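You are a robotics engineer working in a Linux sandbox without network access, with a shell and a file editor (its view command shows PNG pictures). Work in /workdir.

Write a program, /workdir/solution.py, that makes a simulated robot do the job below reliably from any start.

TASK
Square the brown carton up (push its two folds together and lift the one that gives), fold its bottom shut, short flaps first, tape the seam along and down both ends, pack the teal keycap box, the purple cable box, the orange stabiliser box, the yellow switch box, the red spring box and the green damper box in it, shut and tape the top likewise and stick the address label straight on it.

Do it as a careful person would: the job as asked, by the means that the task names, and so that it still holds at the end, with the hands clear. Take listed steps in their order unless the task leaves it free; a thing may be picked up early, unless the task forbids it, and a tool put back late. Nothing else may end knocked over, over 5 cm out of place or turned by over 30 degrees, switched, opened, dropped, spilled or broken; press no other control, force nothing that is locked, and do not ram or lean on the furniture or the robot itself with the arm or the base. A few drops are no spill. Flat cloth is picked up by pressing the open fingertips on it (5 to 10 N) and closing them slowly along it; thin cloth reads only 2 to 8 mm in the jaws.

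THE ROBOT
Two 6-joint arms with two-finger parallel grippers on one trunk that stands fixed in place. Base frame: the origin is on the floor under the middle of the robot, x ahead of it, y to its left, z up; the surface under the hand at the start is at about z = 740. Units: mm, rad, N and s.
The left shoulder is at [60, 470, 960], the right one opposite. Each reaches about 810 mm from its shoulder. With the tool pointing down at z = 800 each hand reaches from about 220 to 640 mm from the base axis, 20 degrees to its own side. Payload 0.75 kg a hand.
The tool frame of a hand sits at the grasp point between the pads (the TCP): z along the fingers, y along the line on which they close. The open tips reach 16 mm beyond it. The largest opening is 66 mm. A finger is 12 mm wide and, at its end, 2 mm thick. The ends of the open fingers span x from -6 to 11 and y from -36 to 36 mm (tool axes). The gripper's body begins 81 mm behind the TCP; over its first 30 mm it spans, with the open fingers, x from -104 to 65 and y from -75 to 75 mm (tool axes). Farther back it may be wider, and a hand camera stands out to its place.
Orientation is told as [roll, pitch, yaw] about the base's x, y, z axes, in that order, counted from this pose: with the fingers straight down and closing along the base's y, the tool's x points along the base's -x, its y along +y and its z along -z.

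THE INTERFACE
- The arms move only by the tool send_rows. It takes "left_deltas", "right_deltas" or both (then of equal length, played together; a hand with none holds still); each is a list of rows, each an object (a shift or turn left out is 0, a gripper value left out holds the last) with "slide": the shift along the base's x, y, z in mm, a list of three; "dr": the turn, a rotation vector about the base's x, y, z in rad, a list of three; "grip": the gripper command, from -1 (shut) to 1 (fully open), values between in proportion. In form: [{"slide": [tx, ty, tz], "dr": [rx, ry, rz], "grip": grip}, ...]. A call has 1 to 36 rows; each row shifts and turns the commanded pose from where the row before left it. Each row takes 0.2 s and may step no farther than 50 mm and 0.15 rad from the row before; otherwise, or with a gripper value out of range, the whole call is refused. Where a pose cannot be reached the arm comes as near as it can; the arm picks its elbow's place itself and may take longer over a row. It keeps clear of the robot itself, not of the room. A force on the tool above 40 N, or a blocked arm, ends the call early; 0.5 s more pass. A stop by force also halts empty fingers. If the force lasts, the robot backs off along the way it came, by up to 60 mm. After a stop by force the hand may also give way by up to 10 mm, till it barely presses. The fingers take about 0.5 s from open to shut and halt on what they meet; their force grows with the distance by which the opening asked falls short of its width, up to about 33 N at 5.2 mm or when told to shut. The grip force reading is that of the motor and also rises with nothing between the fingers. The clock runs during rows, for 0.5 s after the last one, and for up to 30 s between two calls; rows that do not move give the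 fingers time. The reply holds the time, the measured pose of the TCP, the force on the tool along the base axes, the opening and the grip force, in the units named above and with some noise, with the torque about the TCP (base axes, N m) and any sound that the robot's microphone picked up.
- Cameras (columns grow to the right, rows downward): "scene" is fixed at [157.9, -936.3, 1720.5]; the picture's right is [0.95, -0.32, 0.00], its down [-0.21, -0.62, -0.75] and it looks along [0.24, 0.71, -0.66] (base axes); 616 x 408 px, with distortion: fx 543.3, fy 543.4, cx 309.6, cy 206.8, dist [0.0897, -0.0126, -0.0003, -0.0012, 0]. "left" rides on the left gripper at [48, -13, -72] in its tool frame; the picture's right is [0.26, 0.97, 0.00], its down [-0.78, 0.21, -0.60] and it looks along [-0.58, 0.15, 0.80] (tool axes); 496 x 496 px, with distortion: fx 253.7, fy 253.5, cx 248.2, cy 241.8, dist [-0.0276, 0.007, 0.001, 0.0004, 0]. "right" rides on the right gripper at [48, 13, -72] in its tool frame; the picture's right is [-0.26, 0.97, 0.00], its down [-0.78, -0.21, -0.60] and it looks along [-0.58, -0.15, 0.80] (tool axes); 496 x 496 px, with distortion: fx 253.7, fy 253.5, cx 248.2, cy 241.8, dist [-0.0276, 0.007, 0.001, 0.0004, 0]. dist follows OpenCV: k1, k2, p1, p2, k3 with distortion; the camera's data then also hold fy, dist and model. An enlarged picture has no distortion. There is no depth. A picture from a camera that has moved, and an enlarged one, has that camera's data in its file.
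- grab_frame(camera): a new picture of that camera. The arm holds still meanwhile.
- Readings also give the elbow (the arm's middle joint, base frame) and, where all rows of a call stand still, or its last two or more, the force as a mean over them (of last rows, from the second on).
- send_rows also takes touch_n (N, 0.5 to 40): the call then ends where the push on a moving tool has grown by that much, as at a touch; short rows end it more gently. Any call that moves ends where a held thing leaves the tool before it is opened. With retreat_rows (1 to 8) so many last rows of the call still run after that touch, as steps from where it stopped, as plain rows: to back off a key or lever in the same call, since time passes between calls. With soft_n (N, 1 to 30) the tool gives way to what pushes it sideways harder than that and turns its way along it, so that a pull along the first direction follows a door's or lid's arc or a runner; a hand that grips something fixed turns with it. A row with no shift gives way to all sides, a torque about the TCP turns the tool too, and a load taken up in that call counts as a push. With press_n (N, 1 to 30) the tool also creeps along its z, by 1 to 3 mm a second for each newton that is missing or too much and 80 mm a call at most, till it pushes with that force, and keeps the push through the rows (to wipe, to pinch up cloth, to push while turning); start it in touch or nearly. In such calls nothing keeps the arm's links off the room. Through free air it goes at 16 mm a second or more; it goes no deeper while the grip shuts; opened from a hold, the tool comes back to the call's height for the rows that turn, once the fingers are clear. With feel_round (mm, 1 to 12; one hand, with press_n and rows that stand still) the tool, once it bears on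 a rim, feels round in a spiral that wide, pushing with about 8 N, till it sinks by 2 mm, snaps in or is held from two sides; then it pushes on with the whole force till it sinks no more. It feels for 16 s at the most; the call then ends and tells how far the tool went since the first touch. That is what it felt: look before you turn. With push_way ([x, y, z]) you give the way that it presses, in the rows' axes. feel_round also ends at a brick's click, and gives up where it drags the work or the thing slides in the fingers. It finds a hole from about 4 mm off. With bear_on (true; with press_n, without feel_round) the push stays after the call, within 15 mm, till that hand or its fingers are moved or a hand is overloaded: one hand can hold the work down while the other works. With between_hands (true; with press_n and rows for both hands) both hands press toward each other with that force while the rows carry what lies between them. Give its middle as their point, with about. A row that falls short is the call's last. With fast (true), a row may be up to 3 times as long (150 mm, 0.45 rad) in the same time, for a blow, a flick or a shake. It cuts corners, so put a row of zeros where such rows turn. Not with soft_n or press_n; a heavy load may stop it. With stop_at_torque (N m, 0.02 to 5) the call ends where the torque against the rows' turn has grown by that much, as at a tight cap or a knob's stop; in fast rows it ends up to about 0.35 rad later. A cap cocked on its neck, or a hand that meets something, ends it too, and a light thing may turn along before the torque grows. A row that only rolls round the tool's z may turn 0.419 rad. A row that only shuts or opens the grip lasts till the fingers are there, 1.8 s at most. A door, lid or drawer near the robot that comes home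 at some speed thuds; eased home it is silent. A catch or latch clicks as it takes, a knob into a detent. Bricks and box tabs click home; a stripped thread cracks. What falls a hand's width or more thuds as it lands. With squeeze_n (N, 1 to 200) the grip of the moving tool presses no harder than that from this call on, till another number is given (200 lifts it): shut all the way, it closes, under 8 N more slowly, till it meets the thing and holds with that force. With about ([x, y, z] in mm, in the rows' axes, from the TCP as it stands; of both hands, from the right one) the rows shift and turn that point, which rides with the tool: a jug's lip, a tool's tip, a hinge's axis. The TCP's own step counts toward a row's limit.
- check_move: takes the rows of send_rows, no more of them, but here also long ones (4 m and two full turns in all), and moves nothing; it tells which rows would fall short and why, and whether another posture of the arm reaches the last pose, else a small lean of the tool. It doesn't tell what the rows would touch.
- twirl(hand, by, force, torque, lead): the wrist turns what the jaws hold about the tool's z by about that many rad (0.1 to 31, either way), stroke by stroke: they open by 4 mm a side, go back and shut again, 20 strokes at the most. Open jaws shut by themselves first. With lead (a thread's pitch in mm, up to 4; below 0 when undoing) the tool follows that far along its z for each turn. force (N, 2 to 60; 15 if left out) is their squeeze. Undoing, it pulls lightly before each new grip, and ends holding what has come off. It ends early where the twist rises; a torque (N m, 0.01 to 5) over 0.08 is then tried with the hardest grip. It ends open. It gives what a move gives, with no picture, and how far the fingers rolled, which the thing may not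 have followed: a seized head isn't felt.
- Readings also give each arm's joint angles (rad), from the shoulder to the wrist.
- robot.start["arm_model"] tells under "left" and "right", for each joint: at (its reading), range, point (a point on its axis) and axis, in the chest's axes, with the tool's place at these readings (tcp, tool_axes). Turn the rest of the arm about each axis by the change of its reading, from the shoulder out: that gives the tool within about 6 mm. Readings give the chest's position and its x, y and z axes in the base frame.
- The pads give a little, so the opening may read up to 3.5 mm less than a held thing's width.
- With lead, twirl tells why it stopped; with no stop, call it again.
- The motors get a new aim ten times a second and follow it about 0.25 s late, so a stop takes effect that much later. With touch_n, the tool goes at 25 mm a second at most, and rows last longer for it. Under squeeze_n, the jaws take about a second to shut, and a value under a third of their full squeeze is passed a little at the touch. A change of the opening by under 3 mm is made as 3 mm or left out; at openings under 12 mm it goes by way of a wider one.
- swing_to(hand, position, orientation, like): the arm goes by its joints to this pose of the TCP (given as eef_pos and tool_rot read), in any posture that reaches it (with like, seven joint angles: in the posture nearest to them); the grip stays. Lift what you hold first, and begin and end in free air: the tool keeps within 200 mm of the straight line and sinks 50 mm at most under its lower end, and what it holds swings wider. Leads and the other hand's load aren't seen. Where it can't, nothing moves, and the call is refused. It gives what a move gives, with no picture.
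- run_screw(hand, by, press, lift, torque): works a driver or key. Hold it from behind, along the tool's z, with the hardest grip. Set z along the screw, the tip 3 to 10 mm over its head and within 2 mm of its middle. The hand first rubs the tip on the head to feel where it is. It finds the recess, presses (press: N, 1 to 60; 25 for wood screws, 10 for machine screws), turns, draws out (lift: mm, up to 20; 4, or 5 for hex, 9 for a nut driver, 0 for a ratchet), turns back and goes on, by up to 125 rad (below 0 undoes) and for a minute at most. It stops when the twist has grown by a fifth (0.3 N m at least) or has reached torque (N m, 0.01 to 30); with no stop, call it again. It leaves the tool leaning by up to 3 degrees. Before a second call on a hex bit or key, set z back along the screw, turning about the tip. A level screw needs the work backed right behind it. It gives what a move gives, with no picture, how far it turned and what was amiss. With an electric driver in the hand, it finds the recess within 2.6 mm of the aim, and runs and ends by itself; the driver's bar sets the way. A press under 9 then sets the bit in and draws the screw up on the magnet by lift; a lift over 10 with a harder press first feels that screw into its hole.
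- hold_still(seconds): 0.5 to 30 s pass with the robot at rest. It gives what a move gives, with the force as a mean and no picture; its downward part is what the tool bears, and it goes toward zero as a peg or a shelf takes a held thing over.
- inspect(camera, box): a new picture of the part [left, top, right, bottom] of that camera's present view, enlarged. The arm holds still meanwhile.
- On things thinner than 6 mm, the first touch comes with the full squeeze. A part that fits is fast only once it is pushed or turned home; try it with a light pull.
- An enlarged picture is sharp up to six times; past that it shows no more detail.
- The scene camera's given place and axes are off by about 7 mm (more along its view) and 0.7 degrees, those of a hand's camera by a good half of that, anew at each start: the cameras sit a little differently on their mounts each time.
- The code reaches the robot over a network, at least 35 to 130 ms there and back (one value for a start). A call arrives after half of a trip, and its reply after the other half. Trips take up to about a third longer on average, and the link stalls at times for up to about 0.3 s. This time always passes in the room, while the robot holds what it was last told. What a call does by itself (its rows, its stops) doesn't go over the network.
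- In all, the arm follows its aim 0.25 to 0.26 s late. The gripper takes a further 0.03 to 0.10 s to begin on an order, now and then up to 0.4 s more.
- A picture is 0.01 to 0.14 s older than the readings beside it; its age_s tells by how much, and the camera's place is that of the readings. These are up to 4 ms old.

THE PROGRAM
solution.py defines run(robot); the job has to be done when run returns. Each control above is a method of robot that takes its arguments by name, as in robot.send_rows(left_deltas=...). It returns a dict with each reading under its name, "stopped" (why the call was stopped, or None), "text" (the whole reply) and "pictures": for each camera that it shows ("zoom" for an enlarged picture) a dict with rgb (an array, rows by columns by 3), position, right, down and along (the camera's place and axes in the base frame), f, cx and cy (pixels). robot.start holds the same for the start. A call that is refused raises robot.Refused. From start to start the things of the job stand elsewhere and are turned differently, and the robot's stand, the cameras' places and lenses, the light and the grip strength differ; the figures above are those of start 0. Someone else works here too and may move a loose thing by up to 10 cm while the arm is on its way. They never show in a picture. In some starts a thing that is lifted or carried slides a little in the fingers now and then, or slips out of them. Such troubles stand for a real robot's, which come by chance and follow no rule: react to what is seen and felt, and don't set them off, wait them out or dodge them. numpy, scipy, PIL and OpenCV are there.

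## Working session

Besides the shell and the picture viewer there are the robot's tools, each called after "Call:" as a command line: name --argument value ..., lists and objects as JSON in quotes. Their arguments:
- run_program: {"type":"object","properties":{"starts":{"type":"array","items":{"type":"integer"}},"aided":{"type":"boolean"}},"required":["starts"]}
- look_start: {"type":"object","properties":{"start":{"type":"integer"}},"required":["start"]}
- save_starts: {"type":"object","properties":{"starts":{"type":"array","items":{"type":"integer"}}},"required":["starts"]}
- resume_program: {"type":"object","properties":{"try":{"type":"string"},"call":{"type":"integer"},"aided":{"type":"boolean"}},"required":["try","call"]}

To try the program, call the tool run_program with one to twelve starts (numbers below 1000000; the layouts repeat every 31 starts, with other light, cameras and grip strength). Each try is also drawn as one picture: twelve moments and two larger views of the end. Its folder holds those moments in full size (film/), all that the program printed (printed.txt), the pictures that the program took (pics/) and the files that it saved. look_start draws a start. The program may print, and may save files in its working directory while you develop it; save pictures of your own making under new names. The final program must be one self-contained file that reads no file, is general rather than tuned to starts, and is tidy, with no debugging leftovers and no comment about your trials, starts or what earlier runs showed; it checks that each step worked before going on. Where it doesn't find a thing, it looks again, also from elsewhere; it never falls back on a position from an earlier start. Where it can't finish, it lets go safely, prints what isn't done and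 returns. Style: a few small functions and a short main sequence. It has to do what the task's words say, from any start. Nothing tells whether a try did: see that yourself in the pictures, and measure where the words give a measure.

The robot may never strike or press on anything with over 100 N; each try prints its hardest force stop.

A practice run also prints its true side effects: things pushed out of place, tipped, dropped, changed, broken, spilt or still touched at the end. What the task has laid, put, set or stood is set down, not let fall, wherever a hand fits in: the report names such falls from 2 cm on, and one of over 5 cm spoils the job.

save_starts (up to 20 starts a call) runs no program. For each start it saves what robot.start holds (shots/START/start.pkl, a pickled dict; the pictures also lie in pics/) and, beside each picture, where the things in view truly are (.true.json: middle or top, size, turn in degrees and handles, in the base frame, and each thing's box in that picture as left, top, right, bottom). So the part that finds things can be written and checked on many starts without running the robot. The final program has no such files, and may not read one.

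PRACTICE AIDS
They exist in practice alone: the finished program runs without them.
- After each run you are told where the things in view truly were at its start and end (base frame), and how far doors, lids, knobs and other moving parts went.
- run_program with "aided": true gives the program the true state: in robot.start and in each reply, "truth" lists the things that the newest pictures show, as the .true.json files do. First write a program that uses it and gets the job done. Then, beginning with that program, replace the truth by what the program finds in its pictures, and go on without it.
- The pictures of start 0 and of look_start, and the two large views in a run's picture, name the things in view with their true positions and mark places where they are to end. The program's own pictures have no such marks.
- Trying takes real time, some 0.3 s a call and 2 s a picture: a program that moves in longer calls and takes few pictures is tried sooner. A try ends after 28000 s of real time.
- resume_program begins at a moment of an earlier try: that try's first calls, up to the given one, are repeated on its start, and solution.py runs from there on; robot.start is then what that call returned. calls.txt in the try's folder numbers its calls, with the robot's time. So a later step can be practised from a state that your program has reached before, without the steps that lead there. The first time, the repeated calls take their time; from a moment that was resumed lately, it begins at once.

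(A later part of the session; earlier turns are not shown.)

```bash
cd /workdir; cat src/d_ways.py src/e_job.py
```

```text
from c_things import *


# ---------------------------------------------------------------- ways for the hands: lists of poses, some with a push

LEANS = sorted(((pitch, side) for pitch in range(-36, 37, 12) for side in (0, 8, -8, 16, -16, 24, -24)), key=lambda lean: lean[0] ** 2 + 2 * lean[1] ** 2)
SLOTS = {"teal": (63, 28, 0, 0, 30), "purple": (63, -28, 0, 0, 30), "orange": (-14, 0, 0, 90, 0),          # x, y, height and yaw in the
         "yellow": (58, 28, 36, 0, 14), "red": (58, -28, 36, 0, 14), "green": (0, 0, 36, 90, 0)}          # carton; grasp off the middle
GUN_GRASP = frame(pointing(0, 41, 180), (-45, -17, -1))


def looks(arm, point, distance):
    """Poses from which the hand's camera sees a point, a little above the middle of its picture."""
    bearing = heading(point - arm.shoulder)
    return [frame(R @ about([1, 0, 0], -12), point - distance * R[:, 2]) @ inverse(arm.eye)
            for steep, swing in ((52, 0), (52, -25), (65, 0), (52, 25), (40, 0), (80, 0))
            for R in (pointing(bearing + swing * arm.sign, steep, roll) for roll in (-90, 90))]


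def box_grasps(pitch, side, off=0):
    """Tool poses on a box, from either end, the camera toward its longer part."""
    return [level(0, 0, 0, yaw) @ frame(about([1, 0, 0], side) @ pointing(0, 90 - pitch, 180), (-off, 0, 13)) for yaw in (0, 180)]


def dragging(arm, start, end):
    """Press on the flat carton and slide it from one pose of its middle to another."""
    spot = blend(start, end, 0.5)[:3, :3].T @ [0, -105 * arm.sign, 0] + 3 * UP
    R = pointing(heading(apply(start, spot) - arm.shoulder), 60, 180)
    tips = [tip_at(apply(blend(start, end, t), spot), R) for t in np.linspace(0, 1, 6)]
    return [shifted(tips[0], 50 * UP), shifted(tips[0], 8 * UP), *[(T, -9 * UP) for T in tips], tips[-1], shifted(tips[-1], 50 * UP)]


def at_fold(F, dip, slide=0, push=0, lift=0):
    """The left fingertips against the fold that stays on the table. F lies under the middle of the lowest wall."""
    return F @ tip_at((slide - 117, 0, 1 + lift), pointing(0, dip, -90)), F[:3, :3] @ [push, 0, -4 * (push > 0)]


def cradling(F, skew, dip, slide=0, push=0, lift=0, down=0):
    """The right hand, 50 mm open, round the fold that rises, pushing toward the other fold."""
    t, d = np.radians([skew, dip])
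    fold = vec(115 + 160 * np.cos(t), 0, 3 + 160 * np.sin(t))
    upper = fold + [slide + 3 - 50 * (np.sin(d) + np.cos(d) / np.tan(max(t, d))), 0, 3]
    T = backed(tip_at(upper, pointing(180, dip, 90), TIP + [0, 25, 0]), max(0, 2 + 50 * np.cos(d) - upper[2]) / np.sin(d))
    return F @ shifted(T, lift * UP), F[:3, :3] @ (push * unit(vec(-115, 0, 3) - fold) - down * UP)


def pinching(arm, B):
    """Fingers round the flap of the left wall, leaning toward the hand's own end of it."""
    return B @ frame(pointing(90 + 90 * arm.sign, 50, 180), (35 * arm.sign, 81.5, 113))


def on_flap(B, side, angle, point, R, push=0):
    """The fingertips at a point of a flap (along it, inward, out from its hinge), turned by R in the axes of its wall."""
    W = wall(B, side)
    hinge = flap(W, side, angle)
    return tip_at(apply(hinge, point), W[:3, :3] @ R), push * hinge[:3, 1]


def tucking(arm, B, aside):
    """Fold the short flap at the hand's own end deep into the carton, so that it springs back to level only."""
    side, angles = FAR if arm.sign > 0 else NEAR, [0, 45, 90, 152]

    def at(angle, off=8, push=1.0):
        radius, along, dip = (np.interp(angle, angles, values) for values in ([62, 55, 44, 34], [aside, aside, 0, 0], [58, 62, 76, 82]))
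        return on_flap(B, side, angle, (along * arm.sign, -off, radius), pointing(90, dip, 125 * arm.sign), push * 270 / radius)

    way = [at(0, 35, 0), at(0, 12, 0), *[at(angle) for angle in (15, 30, 45, 60, 75, 90, 110, 130)], at(152, 8, 1.25)]
    return [shifted(way[0][0], 50 * UP)] + way, [at(angle, 12, 0) for angle in (125, 100, 75)] + [shifted(at(75)[0], 80 * UP)]


def holding_down(B):
    """Fold the far flap with the side of the right fingers and press it on the boxes under it; as many poses as in tucking."""
    def at(angle, off=8, push=0, down=0):
        radius, along, dip = (np.interp(angle, [0, 45, 98], values) for values in ([62, 55, 50], [0, -10, -30], [58, 62, 74]))
        T, force = on_flap(B, FAR, angle, (along, -off, radius), pointing(0, dip, 180), push)
        return T, force - down * UP

    way = [at(0, 35), at(0, 12), *[at(angle, 8, 4.5) for angle in (15, 30, 45, 60, 75, 90)], *[at(98, 3, 0, 16)] * 3]
    return [shifted(way[0][0], 50 * UP)] + way


def spreading(arm, B):
    """Bend the long flap on the hand's own side outward."""
    def at(angle, inward=4, radius=55, push=0):
        R = pointing(90, np.interp(-angle, [0, 90], [55, 75]), 90 * arm.sign)
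        return on_flap(B, RIGHT if arm.sign > 0 else LEFT, angle, (0, inward, radius), R, push)

    way = [at(0, 35, 120), at(0, 35), at(0, 8), *[at(angle, push=-4.5) for angle in range(-20, -101, -20)]]
    return way, [at(-75, 8), at(-55, 15), shifted(at(-55, 15)[0], 70 * UP)]


def closing(arm, B, start, hold=6):
    """Fold the long flap on the hand's own side from its angle start down on the short ones."""
    def at(angle, off=7, push=0):
        R = pointing(90, np.interp(angle, [-30, 30, 90], [18, 25, 30]))
        return on_flap(B, RIGHT if arm.sign > 0 else LEFT, angle, (0, -off, 58), R, push)

    first = at(start, 25)[0]
    way = [backed(first, 45), first, *[at(angle, 7, 4.5) for angle in np.linspace(start + 8, 78, 8)], at(90, 5, hold)]
    return way, [at(65, 12), at(40, 25), backed(at(40, 25)[0], 50)]


def clamping(arm, B, dip, off=0, push=0, half_turns=0.0, height=0):
    """Open fingers against the long wall on the hand's own side, as the carton is turned over about them."""
    turned = B @ frame(p=height * UP) @ frame(rot_y(np.pi * half_turns))
    return turned @ tip_at((0, -arm.sign * (83 + off), 0), pointing(90 * arm.sign, dip, 180)), arm.sign * push * B[:3, 1]


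def rolling(B, x, z, lean):
    """The pose of the tape gun with its roller at this place over the seam and its handle leaning toward the near end."""
    return B @ frame(rot_z(-np.pi / 2) @ about([1, 0, 0], lean) @ rot_y(np.pi / 2), (x, 0, z)) @ inverse(ROLLER)
from d_ways import *


# ---------------------------------------------------------------- the job

LOOKOUTS = np.radians([[33, 12, 75, 21, 104, 90], [31, 6, 81, 48, 75, 61], [51, -2, 89, 3, 67, 118], [68, 1, 113, -19, 61, 71],
                       [22, 3, 76, -7, 96, -40], [-9, -21, 104, 0, 98, -29], [-23, -36, 137, 70, 75, 21]])
REST = np.radians([10, -30, 105, 0, 75, 0])
PACKING = (368, 38, TABLE + 50, -15)          # where the open carton is within reach for packing and for taping


class Watcher(Rig):
    """The robot and what it knows of the things before it."""

    def __init__(self, robot):
        super().__init__(robot)
        self.at, self.table, self.carton = {}, None, None

    def view(self, arm):
        return View(self.robot.grab_frame(camera=arm.side)["pictures"][arm.side], arm)

    def look(self, arm, point, distance=390):
        poses = [T for T in looks(arm, point, distance) if any(self.clearance(arm, q) > 30 for q in arm.postures(T))]
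        if not poses:
            raise Failed(f"the {arm.side} hand finds no place to look from")
        self.travel(arm, *[[T] for T in poses], grip=1)
        return self.view(arm)

    def rest(self, arm):
        self.travel(arm, [arm.true(REST)])

    def note(self, name, pose):
        self.at[name] = pose
        self.obstacles[name] = placed(pose, [BULK.get(name, THINGS[name][1][0])])[0]
        return pose

    def survey(self):
        """Look the table over from many sides, which also shows how the arms err, and find every thing."""
        views = []
        for q in LOOKOUTS:
            self.play({arm: arm.sweep(q) for arm in self.arms}, free=True)
            views += [self.view(arm) for arm in self.arms]
        if calibrate(self.arms, views) < 200:
            raise Failed("the pictures share too little to tell where the hands are")
        for arm in self.arms:
            arm.white = np.median([view.white / view.white[1] for view in views if view.arm is arm], axis=0)
        for view in views:
            view.balance()
        self.table = table_top(views)
        for name in THINGS:
            self.search(name, views)
        del self.obstacles["flat carton"]
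        cartons = [Carton(self.at["flat carton"] @ level(0, 0, 0, yaw)) for yaw in (0, 180)]
        self.carton = max(cartons, key=lambda carton: carton.match(views))

    def search(self, name, views=(), base=TABLE):
        """Find a thing anywhere on the table, looking from more and more places."""
        views, anywhere = list(views), np.maximum.accumulate(self.table) & (PLAN[..., 0] < 770)
        for x, y in ((480, 330), (480, -330), (450, 60), (450, -60), (330, 420), (620, 380), (400, -480), (600, 120), (0, 0)):
            pose = locate(name, views, anywhere, base) if views else None
            if pose is not None:
                return self.note(name, pose)
            if x:
                views.append(self.look(self.arms[y < 0], vec(x, y, TABLE), 380))
        raise Failed(f"found no {name} thing")

    def recheck(self, arm, name):
        """Look at a thing from where the hand is. False if it has been moved, so that the hand has to come anew."""
        before, view = self.at[name], self.view(arm)
        base = before[2, 3] - THINGS[name][2]
        pose = locate(name, [view], around(before[:3, 3], 130), base)
        if pose is None:
            self.search(name, [self.look(arm, before[:3, 3], 320)], base)
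            return False
        pose = self.note(name, pose @ level(0, 0, 0, 180 * (pose[:3, 0] @ before[:3, 0] < 0 and name != "gun")))
        return np.linalg.norm(pose[:3, 3] - before[:3, 3]) < 15 and pose[:3, 0] @ before[:3, 0] > 0.985

    def see_carton(self, *arms, skew=0.01, flaps=0.01):
        """Look at the carton with these hands, and give its pose."""
        carton = self.carton
        self.obstacles["carton"] = carton.bulk()
        for distance in (390, 470, 330):
            before = np.r_[carton.place, carton.skew, carton.flaps]
            views = [self.look(arm, carton.bulk()[0][:3, 3], distance) for arm in arms]
            share = carton.match(views, skew, flaps)
            if share < 0.55:
                T = seek(carton.shape(before), "card", views, 120, 35) @ level(*before[:4])
                carton.place = vec(*T[:3, 3], heading(T[:3, 0]))
                share = carton.match(views, skew, flaps)
            if share > 0.45:
                self.obstacles["carton"] = carton.bulk()
                return carton.pose()
            carton.shape(before)
        raise Failed("the carton is not as it should be")

    def begin(self, ways, grip=-1):
        """Bring each hand to the beginning of its way."""
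        for arm, way in ways.items():
            self.travel(arm, way, grip=grip)

    def wait(self, seconds):
        self.robot.hold_still(seconds=seconds)


class Mover(Watcher):
    """Takes boxes and puts them down."""

    def clear_of(self, T, name, more=()):
        """How far the open hand at T keeps from everything but the named thing."""
        return distance([bulk for other, bulk in self.obstacles.items() if other != name] + list(more), apply(T, HULL)).min()

    def grasps(self, arm, name, box, leans=LEANS, off=0, more=()):
        """The most upright lean in which the arm can take a box, and the tool's poses on the box for it."""
        for lean in leans:
            holds = [H for H in box_grasps(*lean, off) if max(arm.stretch(box @ H), arm.stretch(backed(box @ H, 60))) < 590
                     and arm.postures(box @ H) and self.clear_of(box @ H, name, more) > 2]
            if holds:
                return lean, holds
        return None, []

    def take(self, arm, name, leans=LEANS, off=0):
        """Pick a box up, and give the tool's pose on it."""
        for _ in range(6):
            lean, holds = self.grasps(arm, name, self.at[name], leans, off)
            if not holds:
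                return None
            number = self.travel(arm, *[[backed(self.at[name] @ H, 60), self.at[name] @ H] for H in holds], grip=1)
            if not self.recheck(arm, name):
                continue
            T = self.at[name] @ holds[number]
            self.settle(arm, backed(T, 45))
            self.go(arm, T, step=12)
            if self.grip(arm, -1) > 30:
                self.play({arm: arm.line([backed(T, 70)], 15)}, free=True)
            if arm.gap > 30:
                hold = box_grasps(lean[0], 0, off)[0]
                arm.load = apply(inverse(hold), EDGES * self.obstacles.pop(name)[1])
                return hold
            self.grip(arm, 1)
            self.go(arm, backed(T, 70), free=True)
        raise Failed(f"could not take the {name} box")

    def put(self, arm, name, ways, hold):
        """Carry a box along the best of these ways of its own and set it down at the end. False if it slipped out."""
        ways = [[box @ hold for box in way] for way in ways]
        way = ways[self.travel(arm, *ways)]
        try:
            self.go(arm, *way[1:-1], free=True)
            self.go(arm, (way[-1], -2.5 * UP), step=8)
        except Failed:
            if arm.gap > 30:
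                raise
        held, arm.load = arm.gap > 30, np.zeros((0, 3))
        self.grip(arm, 0.6)
        if held:
            self.go(arm, backed(way[-1], 45), way[0], free=True)
            self.note(name, way[-1] @ inverse(hold))
        return held

    def carry(self, arm, name, spots):
        """Move a box to the first of the spots that its hand can reach."""
        for _ in range(4):
            hold = self.take(arm, name)
            if hold is None:
                raise Failed(f"the {name} box is out of reach")
            ways = next(filter(None, ([[shifted(box, 75 * UP), shifted(box, 20 * UP), box] for box in (spot, spot @ level(0, 0, 0, 180))
                                       if arm.stretch(shifted(box @ hold, 75 * UP)) < 590 and arm.postures(box @ hold)
                                       and self.clear_of(box @ hold, name) > 5] for spot in spots())), None)
            if ways is None:
                raise Failed(f"there is no room for the {name} box")
            if self.put(arm, name, ways, hold):
                return
            self.search(name)
        raise Failed(f"the {name} box keeps slipping")

    def free_spots(self, name, room, standing):
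        """Places on the table, outside the room that the work needs, from which the left hand can take a box upright."""
        half, others = THINGS[name][1][0][1], [bulk for other, bulk in self.obstacles.items() if other != name]
        gaps = distance([(T, size + 999 * UP) for T, size in others + room], cells(TABLE).reshape(-1, 3)).reshape(self.table.shape)
        found = []
        for yaw in (90, 0, 45, 135):
            needed = footprint([(HERE, half), (HERE, vec(12, 36, 1))], yaw) < 8
            fits = cv2.erode(((gaps > 0) & self.table).astype(np.uint8), needed.astype(np.uint8), borderValue=0)[::2, ::2]
            found += [(x - 2 * y + 15 * (yaw != 90), level(x, y, TABLE + 18, yaw)) for x, y in PLAN[::2, ::2][fits > 0] if x > 285]
        for _, spot in sorted(found, key=lambda option: option[0]):
            if self.grasps(self.left, name, spot, LEANS[:1], SLOTS[name][4], standing)[1]:
                yield spot


class Job(Mover):
    """The steps of the task."""

    def plan_work(self):
        """Choose where the carton is to lie and stand, clear of the tape gun."""
        edge = apply(self.at["gun"], ROLL[:3, 3])[1] + 54
        fold = max(edge + 50, -250)
        self.flat, self.slide = level(400, fold + 195, TABLE + 8, -90), max(65, fold + 215)
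        self.standing = level(385, max(15, edge + 138), TABLE + 129, -90)
        self.taping = level(385 - 0.6 * max(0, edge + 147), max(-20, edge + 127), TABLE + 129, -22)
        self.obstacles["carton"] = self.carton.bulk()

    def middle(self):
        """The middle of the flat carton."""
        return level(*self.carton.place) @ frame(p=(80, 0, -75))

    def clear_room(self):
        """Set aside the boxes that lie where the carton and the hands need room, or where the left hand cannot get at them."""
        room = [(blend(self.middle(), self.flat, t), vec(205, 136, 50)) for t in np.linspace(0, 1, 6)]
        room += [block(self.flat, (-260, -60, -50), (0, 60, 50)), block(self.flat, (self.slide - 330, -110, -50), (0, 110, 50))]
        standing = [block(level(*PACKING), (-125, -155, -50), (125, 155, 130))]
        for name in sorted(BOXES, key=lambda name: -self.at[name][1, 3]):
            if not self.grasps(self.left, name, self.at[name])[1]:
                spot = apply(self.middle(), np.clip(apply(inverse(self.middle()), [380, 30, 0]), [-140, -70, 22], [140, 70, 22]))
                self.carry(self.right, name, lambda: [level(*spot, yaw) for yaw in (45, 20, 70, 0, 90, 135)])
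                self.rest(self.right)
            corners = apply(self.at[name], EDGES * THINGS[name][1][0][1])
            if distance(room, corners).min() < 0 or not self.grasps(self.left, name, self.at[name], more=standing)[1]:
                self.carry(self.left, name, lambda: self.free_spots(name, room + standing, standing))

    def lay_ready(self):
        """Slide the flat carton to where it is to be squared up."""
        for _ in range(9):
            self.see_carton(*self.arms)
            start = self.middle()
            turning = heading(start[:3, :3].T @ self.flat[:3, 0])
            if abs(turning) < 5 and np.linalg.norm(start[:2, 3] - self.flat[:2, 3]) < 14:
                return
            end = level(*self.flat[:2, 3], start[2, 3], self.carton.place[3] + np.clip(turning, -40, 40))
            ways = {arm: dragging(arm, start, end) for arm in self.arms}
            self.begin(ways)
            self.together(ways, free=True)
            self.carton.place = vec(*apply(end, [-80, 0, 75]), heading(end[:3, 0]))
        raise Failed("the flat carton does not slide into place")

    def square_up(self):
        """Push the folds together, lift the one that gives and bend it on so far that it springs back to square."""
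        left, right, slide = self.left, self.right, self.slide
        F = level(*self.carton.place[:2], TABLE, self.carton.place[3])
        steps = [(2, 0, 70, -12, 50), (2, 0, 70, -12, 0), (2, 8, 70, 0, 0), (12, 8, 68, 0, 0), (18, 14, 66, 0, 0), (32, 6, 60, 0, 0),
                 (50, 4, 52, 0.15, 0), (70, 4, 46, 0.5, 0), (92, 4, 43, 1, 0)]
        ways = {left: [at_fold(F, dip, slide * part if part > 0 else part, push, lift) for _, push, dip, part, lift in steps],
                right: [cradling(F, skew, np.interp(skew, [10, 70, 92], [70, 65, 60]), slide * part if part > 0 else -part, push, lift)
                        for skew, push, _, part, lift in steps]}
        beyond = [cradling(F, skew, 58, slide, 2, down=down) for skew, down in ((97, 12), (110, 11), (125, 9), (135, 7))]
        self.travel(left, ways[left], grip=-1)
        self.travel(right, ways[right] + beyond, grip=0.515)
        right.point = TIP + [0, 25, 0]
        self.together(ways, 10)
        self.go(right, beyond[0], step=6)
        self.go(left, at_fold(F, 45, slide - 35, lift=30), at_fold(F, 60, slide - 200, lift=120), step=25, free=True)
        self.go(right, *beyond[1:], step=8)
        self.wait(5)
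        self.go(right, *[cradling(F, skew, 58, slide, down=1) for skew in (125, 110, 95)], cradling(F, 85, 55, slide + 20, lift=45), free=True)
        right.point = TIP
        self.carton.place[:2], self.carton.skew = apply(F, [slide + 15, 0, 0])[:2], 90
        self.see_carton(*self.arms, skew=15)
        if abs(self.carton.skew - 90) > 8:
            raise Failed("the carton did not stay square")

    def pinch(self, arm, *later):
        """Take hold of the carton by the flap of its left wall, ready to bring it through the later poses."""
        T = pinching(arm, self.carton.pose())
        self.travel(arm, [backed(T, 70), T] + [pinching(arm, B) for B in later], grip=0.4)
        self.settle(arm, backed(T, 55))
        self.go(arm, T, step=12)
        if not 0.8 < self.grip(arm, -1) < 7:
            raise Failed("the flap is not between the fingers")

    def unpinch(self, arm):
        self.grip(arm, 0.2)
        arm.anchor()
        self.go(arm, backed(arm.true(), 70), free=True)

    def swing_carton(self, arm, goal):
        """Carry the carton by its flap, just clear of the table, till it stands bottom up at goal."""
        start, poses = level(*self.carton.place), []
        for t in np.linspace(0, 1, 9):
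            tilt, T = self.carton.tilt * (1 - t), blend(start, goal, t)
            T[2, 3] = TABLE + 12 + 129 * np.cos(np.radians(tilt)) + 83 * np.sin(np.radians(tilt))
            poses.append(T @ frame(about([1, 0, 0], tilt)))
        return poses + [goal]

    def stand_up(self):
        """Stand the carton bottom up and fold the short flaps in, one hand holding it while the other folds."""
        left, right, carton = self.left, self.right, self.carton
        for arm, other, goal in ((right, left, self.standing), (left, right, self.taping)):
            self.pinch(arm, *self.swing_carton(arm, goal))
            if arm is right:
                self.bring(right, goal)
            else:
                self.unpinch(right)
            way, back = tucking(other, self.see_carton(other, skew=4), 30)
            self.begin({other: way})
            self.go(other, *way, step=12)
            self.wait(5)
            self.go(other, *back, free=True)
            carton.flaps[NEAR if other is left else FAR] = 92
        self.rest(right)
        self.bring(left, self.taping)
        self.unpinch(left)

    def bring(self, arm, goal):
        poses = [pinching(arm, B) for B in self.swing_carton(arm, goal)]
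        self.go(arm, *poses[:-1])
        self.go(arm, poses[-1], step=6)
        self.carton.place, self.carton.tilt = vec(*goal[:3, 3], heading(goal[:3, 0])), 0

    def shut_bottom(self):
        B = self.see_carton(*self.arms, skew=3, flaps=vec(8, 0.01, 8, 0.01))
        ways = {arm: closing(arm, B, 0) for arm in self.arms}
        self.begin({arm: way for arm, (way, _) in ways.items()})
        self.together({arm: way for arm, (way, _) in ways.items()}, 12)
        self.wait(4)
        self.together({arm: back for arm, (_, back) in ways.items()}, free=True)
        self.carton.flaps[[RIGHT, LEFT]] = 50
        self.see_carton(*self.arms, skew=3, flaps=vec(15, 0.01, 15, 0.01))
```

```bash
cd /workdir; cat harness.py; cat tools.py; cat mm.py
```

```text
"""development only: logging, resuming, dry runs"""
import sys,pickle,glob,os,time,traceback
sys.path.insert(0,'/workdir/src'); sys.path.insert(0,'/workdir')
import a_core,b_see,c_things,d_ways,e_job
from e_job import *
np.set_printoptions(precision=1,suppress=True,linewidth=220)
def _box(lo,hi,d=9):
    g=np.stack(np.meshgrid(*[np.linspace(a,b,max(2,int((b-a)/d)+1)) for a,b in zip(lo,hi)],indexing='ij'),-1).reshape(-1,3)
    return g[((g==lo)|(g==hi)).any(1)]
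BODY=np.r_[_box((-28,-76,-110),(28,76,-81)),_box((-30,-35,-230),(30,35,-110)),_box((-104,-25,-150),(-30,25,-108)),_box((30,-25,-95),(65,25,-72))]
def fingers(gap=0):
    return np.array([[x*(6+.22*(16-z))+2.5,s*(gap/2+t*(2+.25*(16-z))),z] for z in np.linspace(16,-75,14) for x in (-1,0,1) for s in (-1,1) for t in (0,1)])
class Counted:
    def __init__(s,robot,n=0): s._r=robot; s.n=n; s.start=robot.start; s.Refused=robot.Refused; s.t=robot.start.get('time',0)
    def __getattr__(s,k):
        f=getattr(s._r,k)
        def g(**kw):
            s.n+=1; r=f(**kw); s.t=r.get('time',s.t); return r
        return g
def tname(t):
    n=t['name']
    return 'gun' if 'gun' in n else 'label' if 'label' in n else n.split()[0] if n.endswith('box') else n
def cartontruth(truth,guess):
    """B pose, skew and flaps nearest to the guess"""
    import dv
    E=[t for t in truth if t['name'].startswith('brown carton') and 'inside' not in t['name']]
    if len(E)<3: return None
    K,th,e=dv.cartonpose(E); t=np.radians(th); K=K@frame(p=(0,80*np.cos(t),80-80*np.sin(t)))
    B=K@frame(np.array([[0,0,-1],[-1,0,0],[0,1,0.]]))
    B=max((B@frame(about(a,d)) for a,d in (([1,0,0],0),([1,0,0],180),([0,1,0],180),([0,0,1],180))),key=lambda T:np.trace(T[:3,:3].T@guess[:3,:3]))
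    return B,th,' '.join(sorted(''.join(w[0] for w in t['name'].split()[2:4])+'%d'%t['now'] for t in E if t['name'].endswith('flap') and t['now']))
class Dev(Job):
    verbose=False
    def setup(s): s.truth={}; s.fresh={}; s.shots=[]
    def say(s,*a): print('%5.0f'%s.robot.t,*a,flush=True)
    def view(s,arm):
        r=s.robot.grab_frame(camera=arm.side); p=r['pictures'][arm.side]; v=View(p,arm); s.got(r)
        s.shots.append(dict(t=s.robot.t,side=arm.side,q=arm.q,pose=v.pose,white=arm.white,truth=r.get('truth'),carton=pickle.dumps(s.carton),at=dict(s.at),pic={**p,'rgb':cv2.imencode('.png',p['rgb'])[1]}))
        return v
    def got(s,r):
        for t in r.get('truth') or []: s.truth[tname(t)]=s.fresh[tname(t)]=t
    def scene(s,point=None,r=170):
        if isinstance(s.robot._r,Fake): return
        if point is None: s.got(s.robot.grab_frame(camera='scene')); return
        p=s.cam; x=np.array([p['right'],p['down'],p['along']])@(np.array(point)-p['position']); u=x[:2]/x[2]*p['f']+[p['cx'],p['cy']]; k=r*p['f']/x[2]
        s.got(s.robot.inspect(camera='scene',box=[int(v) for v in (max(0,u[0]-1.5*k),max(0,u[1]-k),min(615,u[0]+1.5*k),min(407,u[1]+k))]))
    def peek(s,tag='',r=190):
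        if isinstance(s.robot._r,Fake): return
        s.scene(s.carton.pose()[:3,3],r); c=cartontruth(s.fresh.values(),s.carton.pose())
        if c: s.say('  peek',tag,c[0][:3,3].round(),'yaw %.0f'%heading(c[0][:3,0]),'tilt %.0f'%np.degrees(np.arccos(c[0][2,2])),'skew %.0f'%c[1],c[2])
    def send(s,rows,**o):
        ok=super().send(rows,**o); s.fresh={}
        for l in s.reply['text'].split('\n'):
            if l and not l.startswith(('left_','right_','time','chest','left joints','right joints','stops so')) and l!='heard: rip' and 'rip, rip' not in l: s.say('   >>',l[:130])
        return ok
    def play(s,paths,grips=None,free=False,**o):
        want={a:a.true(p[-1][:6]) for a,p in paths.items()}; f=s.robot._r
        if isinstance(f,Fake): f.check(s,paths,grips)
        ok=super().play(paths,grips,free,**o)
        if s.verbose:
            for a in paths: s.say('    ',a.side[0],apply(a.true(),TIP).round(),'err',(apply(a.true(),TIP)-apply(want[a],TIP)).round(),'F',a.force.round(),'gap',a.gap)
        return ok
    def note(s,name,pose):
        t=s.fresh.get(name) or (s.truth.get(name) if s.carton is None else None)
        if t and 'centre' in t:
            e=pose[:3,3]-t['centre']; a=(heading(pose[:3,0])-t['yaw']+45)%90-45
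            if s.verbose or np.abs(e).max()>5 or abs(a)>3: s.say('  note',name,pose[:3,3].round(),'err',e,'%.1f'%a)
        return super().note(name,pose)
    def see_carton(s,*arms,**k):
        if isinstance(s.robot._r,Fake):
            s.obstacles['carton']=s.carton.bulk()
            for a in arms: s.look(a,s.carton.bulk()[0][:3,3])
            return s.carton.pose()
        n=len(s.shots); old=Carton.match; shares=[]
        def m(c,*a,**kw): shares.append(old(c,*a,**kw)); return shares[-1]
        Carton.match=m
        try: B=super().see_carton(*arms,**k)
        finally:
            Carton.match=old; c=s.carton; B=c.pose(); T={t['name']:t for x in s.shots[n:] for t in x['truth'] or []}; g=cartontruth(T.values(),B)
            s.say('  carton',c.place.round(),'skew %.0f'%c.skew,c.flaps.round(),np.round(shares,2).tolist(),*(['| err',B[:3,3]-g[0][:3,3],np.degrees(turn_of(B[:3,:3]@g[0][:3,:3].T)),'skew %.0f'%g[1],g[2]] if g else []))
        return B
    def save(s,tag):
        d={k:v for k,v in s.__dict__.items() if k not in('robot','reply','shots')}; pickle.dump((d,s.robot.n),open(f'state_{tag}.pkl','wb'))
        s.say('==',tag,'done at call',s.robot.n)
class Fake:
    class Refused(Exception): pass
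    def __init__(s,n):
        import tools
        s.start=tools.load(n); s.truth=tools.truth(n); s.t=0; s.gap={'left':66,'right':66}; s.n=n; s.worst={}
    def reply(s):
        r=dict(s.start); r['time']=s.t; r['text']=''; r['stopped']=None
        for a in s.job.arms:
            T=a.forward(a.goal); r[a.side+'_eef_pos']=T[:3,3]; r[a.side+'_tool_rot']=Rotation.from_matrix(T[:3,:3]@np.diag([-1,1,-1])).as_euler('xyz')
            r[a.side+'_joint angles']=np.insert(a.goal,2,0); r[a.side+'_finger_gap']=s.gap[a.side]
        return r
    def send_rows(s,**k):
        caller=[f.name for f in traceback.extract_stack()]
        for h in s.gap:
            for row in k.get(h+'_deltas',[]):
                if 'grip' in row: s.gap[h]=33*(row['grip']+1) if row['grip']>-1 else 44 if 'take' in caller else 22 if 'take_gun' in caller else 2.4 if 'pinch' in caller else 0
        s.t+=.5+.2*len(k.get('left_deltas') or k.get('right_deltas')); r=s.reply()
        if 'feel' in caller:
            s.n+=1; r['text']='heard: rip' if s.n%6==0 else ''
        elif 'tape' in ' '.join(caller): r['text']='heard: snap rip'
        return r
    def grab_frame(s,**k): return s.reply()
    def hold_still(s,seconds): s.t+=seconds; return s.reply()
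    def check(s,job,paths,grips):
        from scipy.spatial import cKDTree
        st=[f for f in traceback.extract_stack() if f.filename.endswith('e_job.py')]; where='>'.join(f'{f.name}:{f.lineno}' for f in st[-2:]); m=max(map(len,paths.values()))
        P={a:resample([np.r_[a.goal,a.push],*paths[a]],np.linspace(0,1,m//2+2))[:,:6] if a in paths else [a.goal]*(m//2+2) for a in job.arms}; w={}
        def low(k,v): w[k]=min(w.get(k,999),v)
        obs=[b for k,b in job.obstacles.items() if k!='carton']; cb=job.carton.blocks() if job.carton else None
        for i in range(m//2+2):
            pts={a:np.r_[apply(a.true(P[a][i]),np.r_[BODY,fingers(s.gap[a.side])]),a.outline(P[a][i])[len(HULL):]] for a in job.arms}
            low('hands',cKDTree(pts[job.left]).query(pts[job.right])[0].min())
            for a in paths:
                q=P[a][i]; b=pts[a][:len(BODY)]; k=a.side[0]
                low(k+'stretch',605-a.stretch(a.true(q))); low(k+'limit',np.degrees(np.minimum(q-LIMITS[:,0],LIMITS[:,1]-q).min())+5); low(k+'table',b[:,2].min()-TABLE+10)
                low(k+'shelf',min(np.maximum(pts[a][:,0]-x,pts[a][:,2]-z).min() for x,z in SHELF)+5)
                if obs: low(k+'things',distance(obs,b).min()+5)
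                if cb: low(k+'carton',distance(cb,b).min()+5)
        for a in paths: low(a.side[0]+'jump',25-np.degrees(np.abs(np.diff([a.goal]+[p[:6] for p in paths[a]],axis=0)).max()))
        bad={k:int(v) for k,v in w.items() if v<12}
        if bad: print('      !',where,bad)
def dry(n,steps):
    f=Fake(n); j=Dev(Counted(f)); j.setup(); f.job=j; T={tname(t):t for t in f.truth.values()}; c=T['brown carton']
    lab=np.array(T['label']['centre']); G=T.get('gun') or dict(centre=[495-50*(n in(3,6,18,23)),{18:-403}.get(n,-271+50*round((lab[1]+400)/50*.8)),769],yaw=10)
    F=level(*c['centre'],c['yaw'])@frame(p=(80,0,6)); edge=max(max(T[b]['centre'][1] for b in BOXES)+40,G['centre'][1]+780)
    things={b:level(*T[b]['centre'],T[b]['yaw']) for b in BOXES}; things.update(gun=level(*G['centre'],G['yaw']),label=level(*lab,T['label']['yaw']+90)); things['flat carton']=F
    e_job.locate=lambda name,*a: j.at.get(name,things[name]); e_job.calibrate=lambda *a:999; e_job.table_top=lambda v:(PLAN[...,0]>260)&(PLAN[...,0]<660)&(PLAN[...,1]<edge)
    Carton.match=lambda c,*a,**k:.9-.1*abs(c.place[3]+90)/180; e_job.fit=lambda shape,colour,views,x,*a:(np.array(x,float),.9,99)
    v=View(f.start['pictures']['left'],j.left); v.balance=lambda:0
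    def view(a): w=__import__('copy').copy(v); w.arm=a; return w
    j.view=view; j.save=lambda tag:0
    play(j,steps)
def play(j,steps):
    try:
        for k,st in enumerate(steps):
            if callable(st): st(j); continue
            getattr(j,st.rstrip('2'))(); j.save(st)
        j.say('END')
    except Exception as e:
        j.say('FAILED',repr(e),' < '.join(f'{f.name}:{f.lineno}' for f in traceback.extract_tb(e.__traceback__)[::-1][:6]))
    finally:
        if j.shots: pickle.dump(j.shots,open('shots.pkl','wb'))
def start(robot,steps,src=None,verbose=False):
    if src:
        d,n=pickle.load(open(f'/workdir/runs/{src[0]}/state_{src[1]}.pkl','rb')); j=Dev.__new__(Dev); j.__dict__.update(d); j.robot=Counted(robot,n); j.reply=robot.start; j.shots=[]
    else:
        j=Dev(Counted(robot)); j.setup(); j.cam={k:v for k,v in robot.start['pictures']['scene'].items() if k!='rgb'}
    j.verbose=verbose; play(j,steps)
STEPS=['survey','plan_work','clear_room','lay_ready','square_up','stand_up','shut_bottom']
if __name__=='__main__':
    for n in (range(31) if sys.argv[1]=='all' else map(int,sys.argv[1].split(','))):
        print('--- start',n); dry(n,STEPS[:int(sys.argv[2])] if len(sys.argv)>2 else STEPS)
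import pickle, json, numpy as np, cv2
from PIL import Image
def load(n): return pickle.load(open(f'/workdir/shots/{n}/start.pkl','rb'))
def truth(n):
    d={}
    for c in ('scene','left','right'):
        for t in json.load(open(f'/workdir/shots/{n}/pics/000_{c}.true.json'))['things']:
            d.setdefault(t['name'],t)
    return d
def montage(ims,cols,path,scale=1.0):
    ims=[np.asarray(Image.open(i).convert('RGB')) if isinstance(i,str) else i for i in ims]
    h=max(i.shape[0] for i in ims); w=max(i.shape[1] for i in ims)
    rows=(len(ims)+cols-1)//cols
    M=np.zeros((rows*h,cols*w,3),np.uint8)
    for k,i in enumerate(ims): M[k//cols*h:k//cols*h+i.shape[0],k%cols*w:k%cols*w+i.shape[1]]=i
    if scale!=1: M=cv2.resize(M,None,fx=scale,fy=scale,interpolation=cv2.INTER_AREA if scale<1 else cv2.INTER_CUBIC)
    Image.fromarray(M).save(path)
import sys,glob
from tools import *
run=sorted(glob.glob('/workdir/runs/*'))[-1] if len(sys.argv)<2 or sys.argv[1]=='-' else glob.glob('/workdir/runs/'+sys.argv[1]+'*')[0]
f=[x for x in sorted(glob.glob(run+'/pics/*.png')) if '/000_' not in x]
if len(sys.argv)>2: f=eval('f['+sys.argv[2]+']') if ':' in sys.argv[2] else [f[int(i)] for i in sys.argv[2].split(',')]
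cols=int(sys.argv[3]) if len(sys.argv)>3 else 3
print(run,[x.split('/')[-1][:-4] for x in f])
montage(f,cols,'/workdir/tmp/m.png',float(sys.argv[4]) if len(sys.argv)>4 else 0.8)
```

```bash
cd /workdir; cat tmp/tape5.py; echo -------; cat tmp/clampmove.py; echo -------; cat tmp/flip.py
```

```text
import sys; sys.path.insert(0,'/workdir')
from dv import *
import re
def run(robot):
    b=Dev(robot,'051'); L,R=b.arms; b.quiet=True
    K,th=seecarton(b); B=upright(b,K); Q=B[:3,:3]; H=b.mem['H']; X=Q[:,0]
    az=np.degrees(np.arctan2(Q[1,0],Q[0,0]))+180
    T=lambda x,z,a: frame(gun_axes(az,a),apply(B,[x,0,z]))@inverse(H)
    def see(r=110,x=70):
        b.around(apply(B,[x,0,30]),r)
        if fake(b): return
        t=b.thing('blue tape gun')
        if t:
            G=gunpose(t,(R.true()@H)[:3,:3]); print('t',b.reply['time'],'roller',apply(inverse(B),G[:3,3]).round(),'read',apply(inverse(B),(R.true()@H)[:3,3]).round(),'goal',apply(inverse(B),(R.true(R.goal)@H)[:3,3]).round(),'lean',np.degrees(np.arcsin(X@G[:3,0])).round(),'F',(Q.T@R.force).round())
            return G
    def feel(pose):
        for d in range(0,44,4):
            b.go(R,pose(d),step=8)
            if re.search(r'heard:.*rip',b.reply['text']) or fake(b) and d>16: print('d',d); return d+4
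    b.go(R,shifted(R.true(R.goal),[0,-20,120]),free=True)
    R.load=apply(H,[[0,0,0],[-105,113,0],[-105,5,0]])
    b.travel(R,[T(160,95,30),T(160,40,15),T(155,0,5),T(130,0,5),T(115,65,15),T(0,65,15),T(-115,65,45),T(-130,0,50)])
    b.go(R,T(160,40,15),T(155,5,5),free=True)
    log=pickle.load(open('/workdir/runs/054_start0/log.pkl','rb')); H=b.mem['H']=pickle.loads(log[max(log)])[2]['H']; R.point=H[:3,3]
    b.go(R,T(145,0,5),free=True); see()
    d=feel(lambda d:T(128-d,0,5)); x=128-d
    b.go(R,T(x,0,5),T(x,45,12),T(x,74,20),step=6); see()
    b.go(R,T(min(x,106),72,20),(T(min(x,106),63,20),-12*UP),step=6); see()
    b.go(R,(T(-5,63,15),-12*UP),step=8); see(130,50)
    S=lambda x,y,z,az,d,r,f=0: (tip_at(apply(B,[x,y,z]),Q@pointing(az,d,r)),-f*UP)
    b.go(L,S(-70,0,75,0,45,180),S(-70,80,85,0,45,180),step=12)
    b.travel(L,[S(-10,100,100,-75,40,0)[0],S(-10,62,51,-75,40,0)[0]],grip=-1)
    b.play({L:L.line([S(-10,65,70,-75,40,0),S(-10,62,51,-75,40,0,3),S(-10,62,51,-75,40,0,18)],10)},{L:-1})
    b.go(R,(T(-105,63,45),-12*UP),step=10); see(110,-70)
    b.go(R,(T(-130,60,52),-6*UP),T(-136,42,55),step=6); see(110,-70)
    d=feel(lambda d:T(-128+d,42,55)); x=-128+d; see(110,-70)
    b.go(R,T(x,42,55),T(x,-10,55),step=6); see(110,-70)
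    b.go(R,T(x-6,-10,30),step=8); see(110,-70)
    b.go(R,T(-165,-10,28),T(-175,90,28),step=8,free=True); seecarton(b)
    b.go(L,shifted(L.true(L.goal),[20,50,50]),free=True)
    b.go(R,shifted(R.true(R.goal),[40,-200,30]),free=True)
    b.travel(L,[B@tip_at([-170,90,60],pointing(-45,15,180))],grip=1); b.pic('left')
-------
import sys; sys.path.insert(0,'/workdir')
from dv import *
def run(robot):
    b=Dev(robot,'050'); L,R=b.arms; b.quiet=True
    b.mem['K']=shifted(b.mem['K'],[0,0,0])
    b.go(L,shifted(L.true(L.goal),[10,90,50]),free=True)
    K,th=seecarton(b); B=upright(b,K); b.obstacles['carton']=(B,vec(118,83,110))
    B2=frame(about(UP,-30),[425,-30,B[2,3]])
    def C(A,B,off=0,f=0,roll=0):
        s=-A.sign; T=B@tip_at([0,s*(83+off),5],pointing(-90*s,20,roll))
        return (T,-s*f*B[:3,1]) if f else T
    for A in (L,R): b.travel(A,[C(A,B,40),C(A,B),C(A,B2),C(A,B2,40)],grip=.6)
    both=lambda f,step=12,**o: b.play({A:A.line(f(A),step) for A in (L,R)},**o)
    both(lambda A:[C(A,B,0,1),C(A,B,0,8)],8); b.show(L); b.show(R); seecarton(b)
    both(lambda A:[C(A,shifted(blend(B,B2,t),[0,0,6*(t<1)]),0,8) for t in (0,.25,.5,.75,.99,1)],12); b.show(L); b.show(R); b.mem['K']=B2@inverse(B)@K; seecarton(b)
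    both(lambda A:[C(A,B2,0,1),C(A,B2,40)],12,free=True); K,th=seecarton(b); B=upright(b,K); Q=B[:3,:3]; b.obstacles['carton']=(B,vec(118,83,110))
    G=frame(about(UP,10),[495,-271,769]); b.mem['G']=G
    Tg=G@frame(pointing(0,46,180),[-42,-17,0]); back=frame(p=[0,0,-70])
    b.travel(R,[Tg@back,Tg],grip=1); b.settle(R,Tg@back); b.go(R,Tg,step=10); b.show(R); print(b.grip(R,-1))
    H=inverse(Tg)@G@frame(p=GUN_C); R.point=H[:3,3]; R.centre=apply(inverse(Tg)@G,[20,0,0]); R.weight=4.4
    b.go(R,shifted(Tg,[0,0,120]),step=10); b.show(R)
    b.around([480,-280,890],130)
    if not fake(b):
        t=b.thing('blue tape gun'); print(t); G2=gunpose(t,(R.true()@H)[:3,:3]); H2=inverse(R.true())@G2
        print(H[:3,3],H2[:3,3],np.degrees(turn_of(H2[:3,:3]@H[:3,:3].T))); H=H2
    b.mem['H']=H; b.save()
    S=lambda z,f=0: (tip_at(apply(B,[-70,0,z]),Q@pointing(0,45,180)),-f*UP)
    b.travel(L,[S(150)[0],S(50)[0]],grip=1); b.settle(L,S(130)[0]); b.around(K[:3,3]+60*UP,130)
    b.go(L,S(75,2),S(53,8),S(53,14),step=8); b.show(L); seecarton(b); b.around(K[:3,3]+60*UP,130)
    az=np.degrees(np.arctan2(Q[1,0],Q[0,0]))+180
    T=lambda x,z,a: frame(gun_axes(az,a),apply(B,[x,0,z]))@inverse(H)
    way=[T(142,85,35),T(142,40,18),T(140,0,5),T(130,0,5),T(130,50,12),T(115,65,15),T(0,65,15),T(-115,65,45),T(-130,50,50),T(-130,0,50),T(-130,0,25)]
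    for w in way: print(w[:3,3].round(),np.linalg.norm(w[:3,3]-200*w[:3,2]-R.shoulder).round(),[np.degrees(q).round() for q in R.postures(w)])
-------
import sys; sys.path.insert(0,'/workdir')
from dv import *
def run(robot):
    b=Dev(robot,'055'); L,R=b.arms; b.quiet=True
    K,th=seecarton(b); B=upright(b,K); Q=B[:3,:3]; H=b.mem['H']; b.obstacles['carton']=(B,vec(118,83,55))
    b.go(L,shifted(L.true(L.goal),[20,50,50]),free=True)
    b.go(R,shifted(R.true(R.goal),[0,-20,70]),free=True)
    Tg=b.mem['G']@frame(p=GUN_C)@inverse(H); back=frame(p=[0,0,-70])
    b.travel(R,[shifted(Tg,100*UP),Tg]); b.go(R,shifted(Tg,25*UP),free=True); b.around([480,-280,800],130); print(b.thing('blue tape gun'))
    b.go(R,(Tg,-4*UP),step=6); b.show(R); R.weight=0; R.load=np.zeros((0,3)); R.point=TIP; b.grip(R,1); R.anchor(); b.go(R,Tg@back,shifted(Tg@back,80*UP)); b.around([480,-280,800],130); print(b.thing('blue tape gun'))
    b.travel(R,[B@tip_at([-190,-70,70],pointing(50,15,180))],grip=1); b.pic('right')
    both=lambda f,step=12,**o: b.play({A:A.line(f(A),step) for A in (L,R)},**o)
    def C(A,B,t,off=0,f=0,d=15,roll=180):
        s=-A.sign; T=B@frame(rot_y(t*np.pi))@tip_at([0,s*(83+off),0],pointing(-90*s,(d if t<.5 else 22)*np.cos(t*np.pi),roll)) 
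        return (T,-s*f*B[:3,1]) if f else T
    F=13; B2=frame(about(UP,-10),[420,-15,869]); M=lambda A,B,off=0,f=0: C(A,B,0,off,f,30 if A is L else 10,0)
    for A in (L,R): b.travel(A,[shifted(M(A,B,20),30*UP),M(A,B,20),M(A,B),M(A,B2),M(A,B2,30)],grip=.7)
    both(lambda A:[M(A,B,20),M(A,B,0,1),M(A,B,0,F)],10); b.show(L); b.show(R); seecarton(b)
    both(lambda A:[M(A,shifted(B,15*UP),0,F)]); seecarton(b)
    both(lambda A:[M(A,shifted(blend(B,B2,t),15*UP),0,F) for t in (.25,.5,.75,1)]); seecarton(b)
    both(lambda A:[M(A,B2,0,F)]); both(lambda A:[M(A,B2,0,1),M(A,B2,30)],free=True); b.mem['K']=B2@inverse(B)@K
    K,th=seecarton(b); B=upright(b,K); Q=B[:3,:3]; b.obstacles['carton']=(B,vec(118,83,55))
    top=frame(Q,[420,-15,955]); end=frame(Q,[420,-15,791])
    ts=np.linspace(0,1,13)
    for A in (L,R): b.travel(A,[C(A,B,0,45),C(A,B,0)]+[C(A,top,t) for t in ts]+[C(A,end,1),C(A,end,1,20)],grip=.7)
    both(lambda A:[C(A,B,0,20),C(A,B,0,0,1),C(A,B,0,0,F)],10); b.show(L); b.show(R); seecarton(b)
    both(lambda A:[C(A,top,0,0,F)],12); b.show(L); b.show(R); seecarton(b)
    for part in (ts[1:5],ts[5:9],ts[9:]):
        both(lambda A:[C(A,top,t,0,F) for t in part],20); b.show(L); b.show(R); seecarton(b)
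    both(lambda A:[C(A,end,1,0,F)],12); b.show(L); b.show(R); seecarton(b)
    both(lambda A:[C(A,end,1,0,1),C(A,end,1,20),shifted(C(A,end,1,45),60*UP)],12,free=True); seecarton(b)
```

```bash
cd /workdir; cat runs/058_start0/solution.py; echo ------; cat tmp/overbend.py; ls runs | tail -50 | tr '\n' ' '
```

```text
import sys; sys.path.insert(0,'/workdir')
from dv import *
def run(robot):
    b=Dev(robot,'056'); L,R=b.arms; b.quiet=True
    B=b.mem['B']; Q=B[:3,:3]
    both=lambda f,step=12,**o: b.play({A:A.line(f(A),step) for A in (L,R)},**o)
    def C(A,B,t,off=0,f=0,d=0,roll=180):
        s=-A.sign; T=B@frame(rot_y(t*np.pi))@tip_at([0,s*(83+off),0],pointing(-90*s,d,roll)) 
        return (T,-s*f*B[:3,1]) if f else T
    F=13
    top=frame(Q,[420,-15,955]); end=frame(Q,[420,-15,791])
    def rep():
        K,th=seecarton(b)
        for A in (L,R): print('   ',A.side[0],apply(inverse(K),apply(A.true(),[[2.5,s*28,16] for s in (1,-1)])).round().ravel(),'F',(Q.T@A.force).round())
        return fake(b) or K[2,3]>800
    for ts in ((.42,.5,.58,.67,.75),(.83,),(.92,),(1,)):
        both(lambda A:[C(A,top,t,0,F) for t in ts],20)
        if not rep(): return
    for u in (.33,.67,1):
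        both(lambda A:[C(A,blend(top,end,u),1,0,F,-22*u)],20)
        if not rep(): return
------
import sys; sys.path.insert(0,'/workdir')
from dv import *
def run(robot):
    b=Dev(robot,'016'); L,R=b.arms; b.quiet=True
    C=frame(about(UP,-3),[428,88,0]); Q=C[:3,:3]; Y=Q[:,1]
    P=lambda y,z,x=0: apply(C,[x,y,z])
    RR=lambda d,r=0: Q@pointing(90,d,r); RL=lambda d: Q@pointing(-90,d,-90)
    def arc(t): return P(-115-160*np.cos(D(t)),743+160*np.sin(D(t)))
    def dg(t): return unit(P(115,743)-arc(t))
    b.play({R:R.line([(tip_at(arc(t)-3*Y,RR(55)),2*dg(t)) for t in (85,70,55)]+[tip_at(arc(40)-25*dg(55),RR(55))],12)}); seecarton(b)
    g=50; R.point=vec(2.5,g/2,16)
    def V(t,f,d,s=0,up=0):
        a=g*(np.sin(D(d))+np.cos(D(d))/np.tan(D(max(t,d))))
        return (tip_at(arc(t)+(s+a-3)*Y+(3+up)*UP,RR(d,90),R.point),np.asarray(f,float))
    b.play({R:R.line([V(30,[0,0,0],65,-25,50)])},{R:g/33-1},free=True); b.show(R); b.around([428,-50,830],160)
    b.play({R:R.line([V(30,[0,0,0],65,-25,0)],10)}); seecarton(b)
    s=0
    for t,f,d in ((33,3,65),(50,4,65),(70,4,65),(92,5,60)):
        s=-(t-33)*.7
        b.play({R:R.line([V(t,f*dg(t),d,s)],10),L:L.line([(tip_at(P(117+s,741),RL(43)),-f*Y-4*UP)],10)}); b.show(R); seecarton(b)
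    b.play({R:R.line([V(97,3*Y-12*UP,58,s)],6)}); b.show(R); seecarton(b); b.around([428,0,830],160)
    b.play({L:L.line([tip_at(P(150+s,770),RL(45)),tip_at(P(330,860),RL(60))],25)}); seecarton(b)
    for t,f in ((110,11),(125,9),(142,7)):
        b.play({R:R.line([V(t,2*Y-f*UP,58,s)],8)}); b.show(R); seecarton(b)
    b.around([428,0,830],160)
    b.wait(5)
    b.play({R:R.line([V(t,-1*UP,58,s) for t in (125,110,95)]+[V(85,[0,0,0],55,s-20,40)],10)}); seecarton(b)
    b.wait(10); seecarton(b)
025_start0 026_start0 027_start0 028_start0 029_start0 030_start0 031_start0 032_start0 033_start0 034_start0 035_start0 036_start0 036_start1 036_start2 037_start0 038_start0 039_start0 040_start0 041_start0 042_start0 043_start0 044_start0 045_start0 046_start0 047_start0 048_start0 049_start0 050_start0 051_start0 052_start0 053_start0 054_start0 055_start0 056_start0 057_start0 058_start0 059_start0 060_start0 061_start0 062_start0 063_start0 063_start1 063_start5 064_start12 064_start18 064_start2 064_start3 065_start12 065_start18 065_start2 
```

View /workdir/start0/pics/000_scene.png

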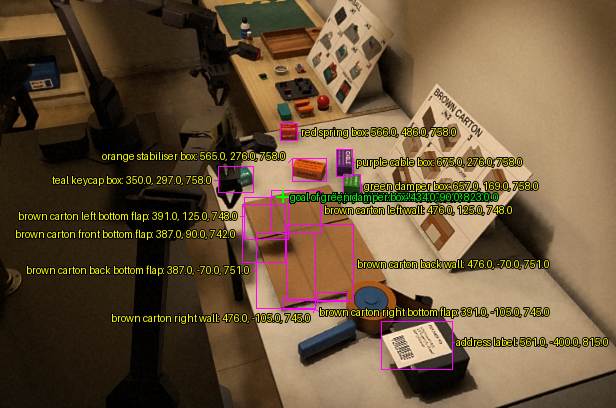

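```bash
cd /workdir; sed -i 's/R = pointing(heading(apply(start, spot) - arm.shoulder), 60, 180)/R = pointing(heading(apply(start, spot) - arm.shoulder), 65)/' src/d_ways.py; time python3 harness.py 0,8,18
```

```text
--- start 0
  101 FAILED Failed('the right arm cannot reach [466. -20. 982.]') best:249 < travel:347 < pinch:263 < stand_up:287 < play:141
--- start 8
      ! square_up:248 {'lcarton': 9}
      ! square_up:250 {'lcarton': 9}
  121 FAILED Failed('the right arm cannot reach [466.   1. 982.]') best:249 < travel:347 < pinch:263 < stand_up:287 < play:141
--- start 18
      ! carry:163>take:132 {'rlimit': 8}
      ! carry:163>take:134 {'rlimit': 8}
  155 FAILED Failed('the right arm cannot reach [466. -20. 982.]') best:249 < travel:347 < pinch:263 < stand_up:287 < play:141
real	0m5.689s
user	0m5.610s
sys	0m0.220s
```

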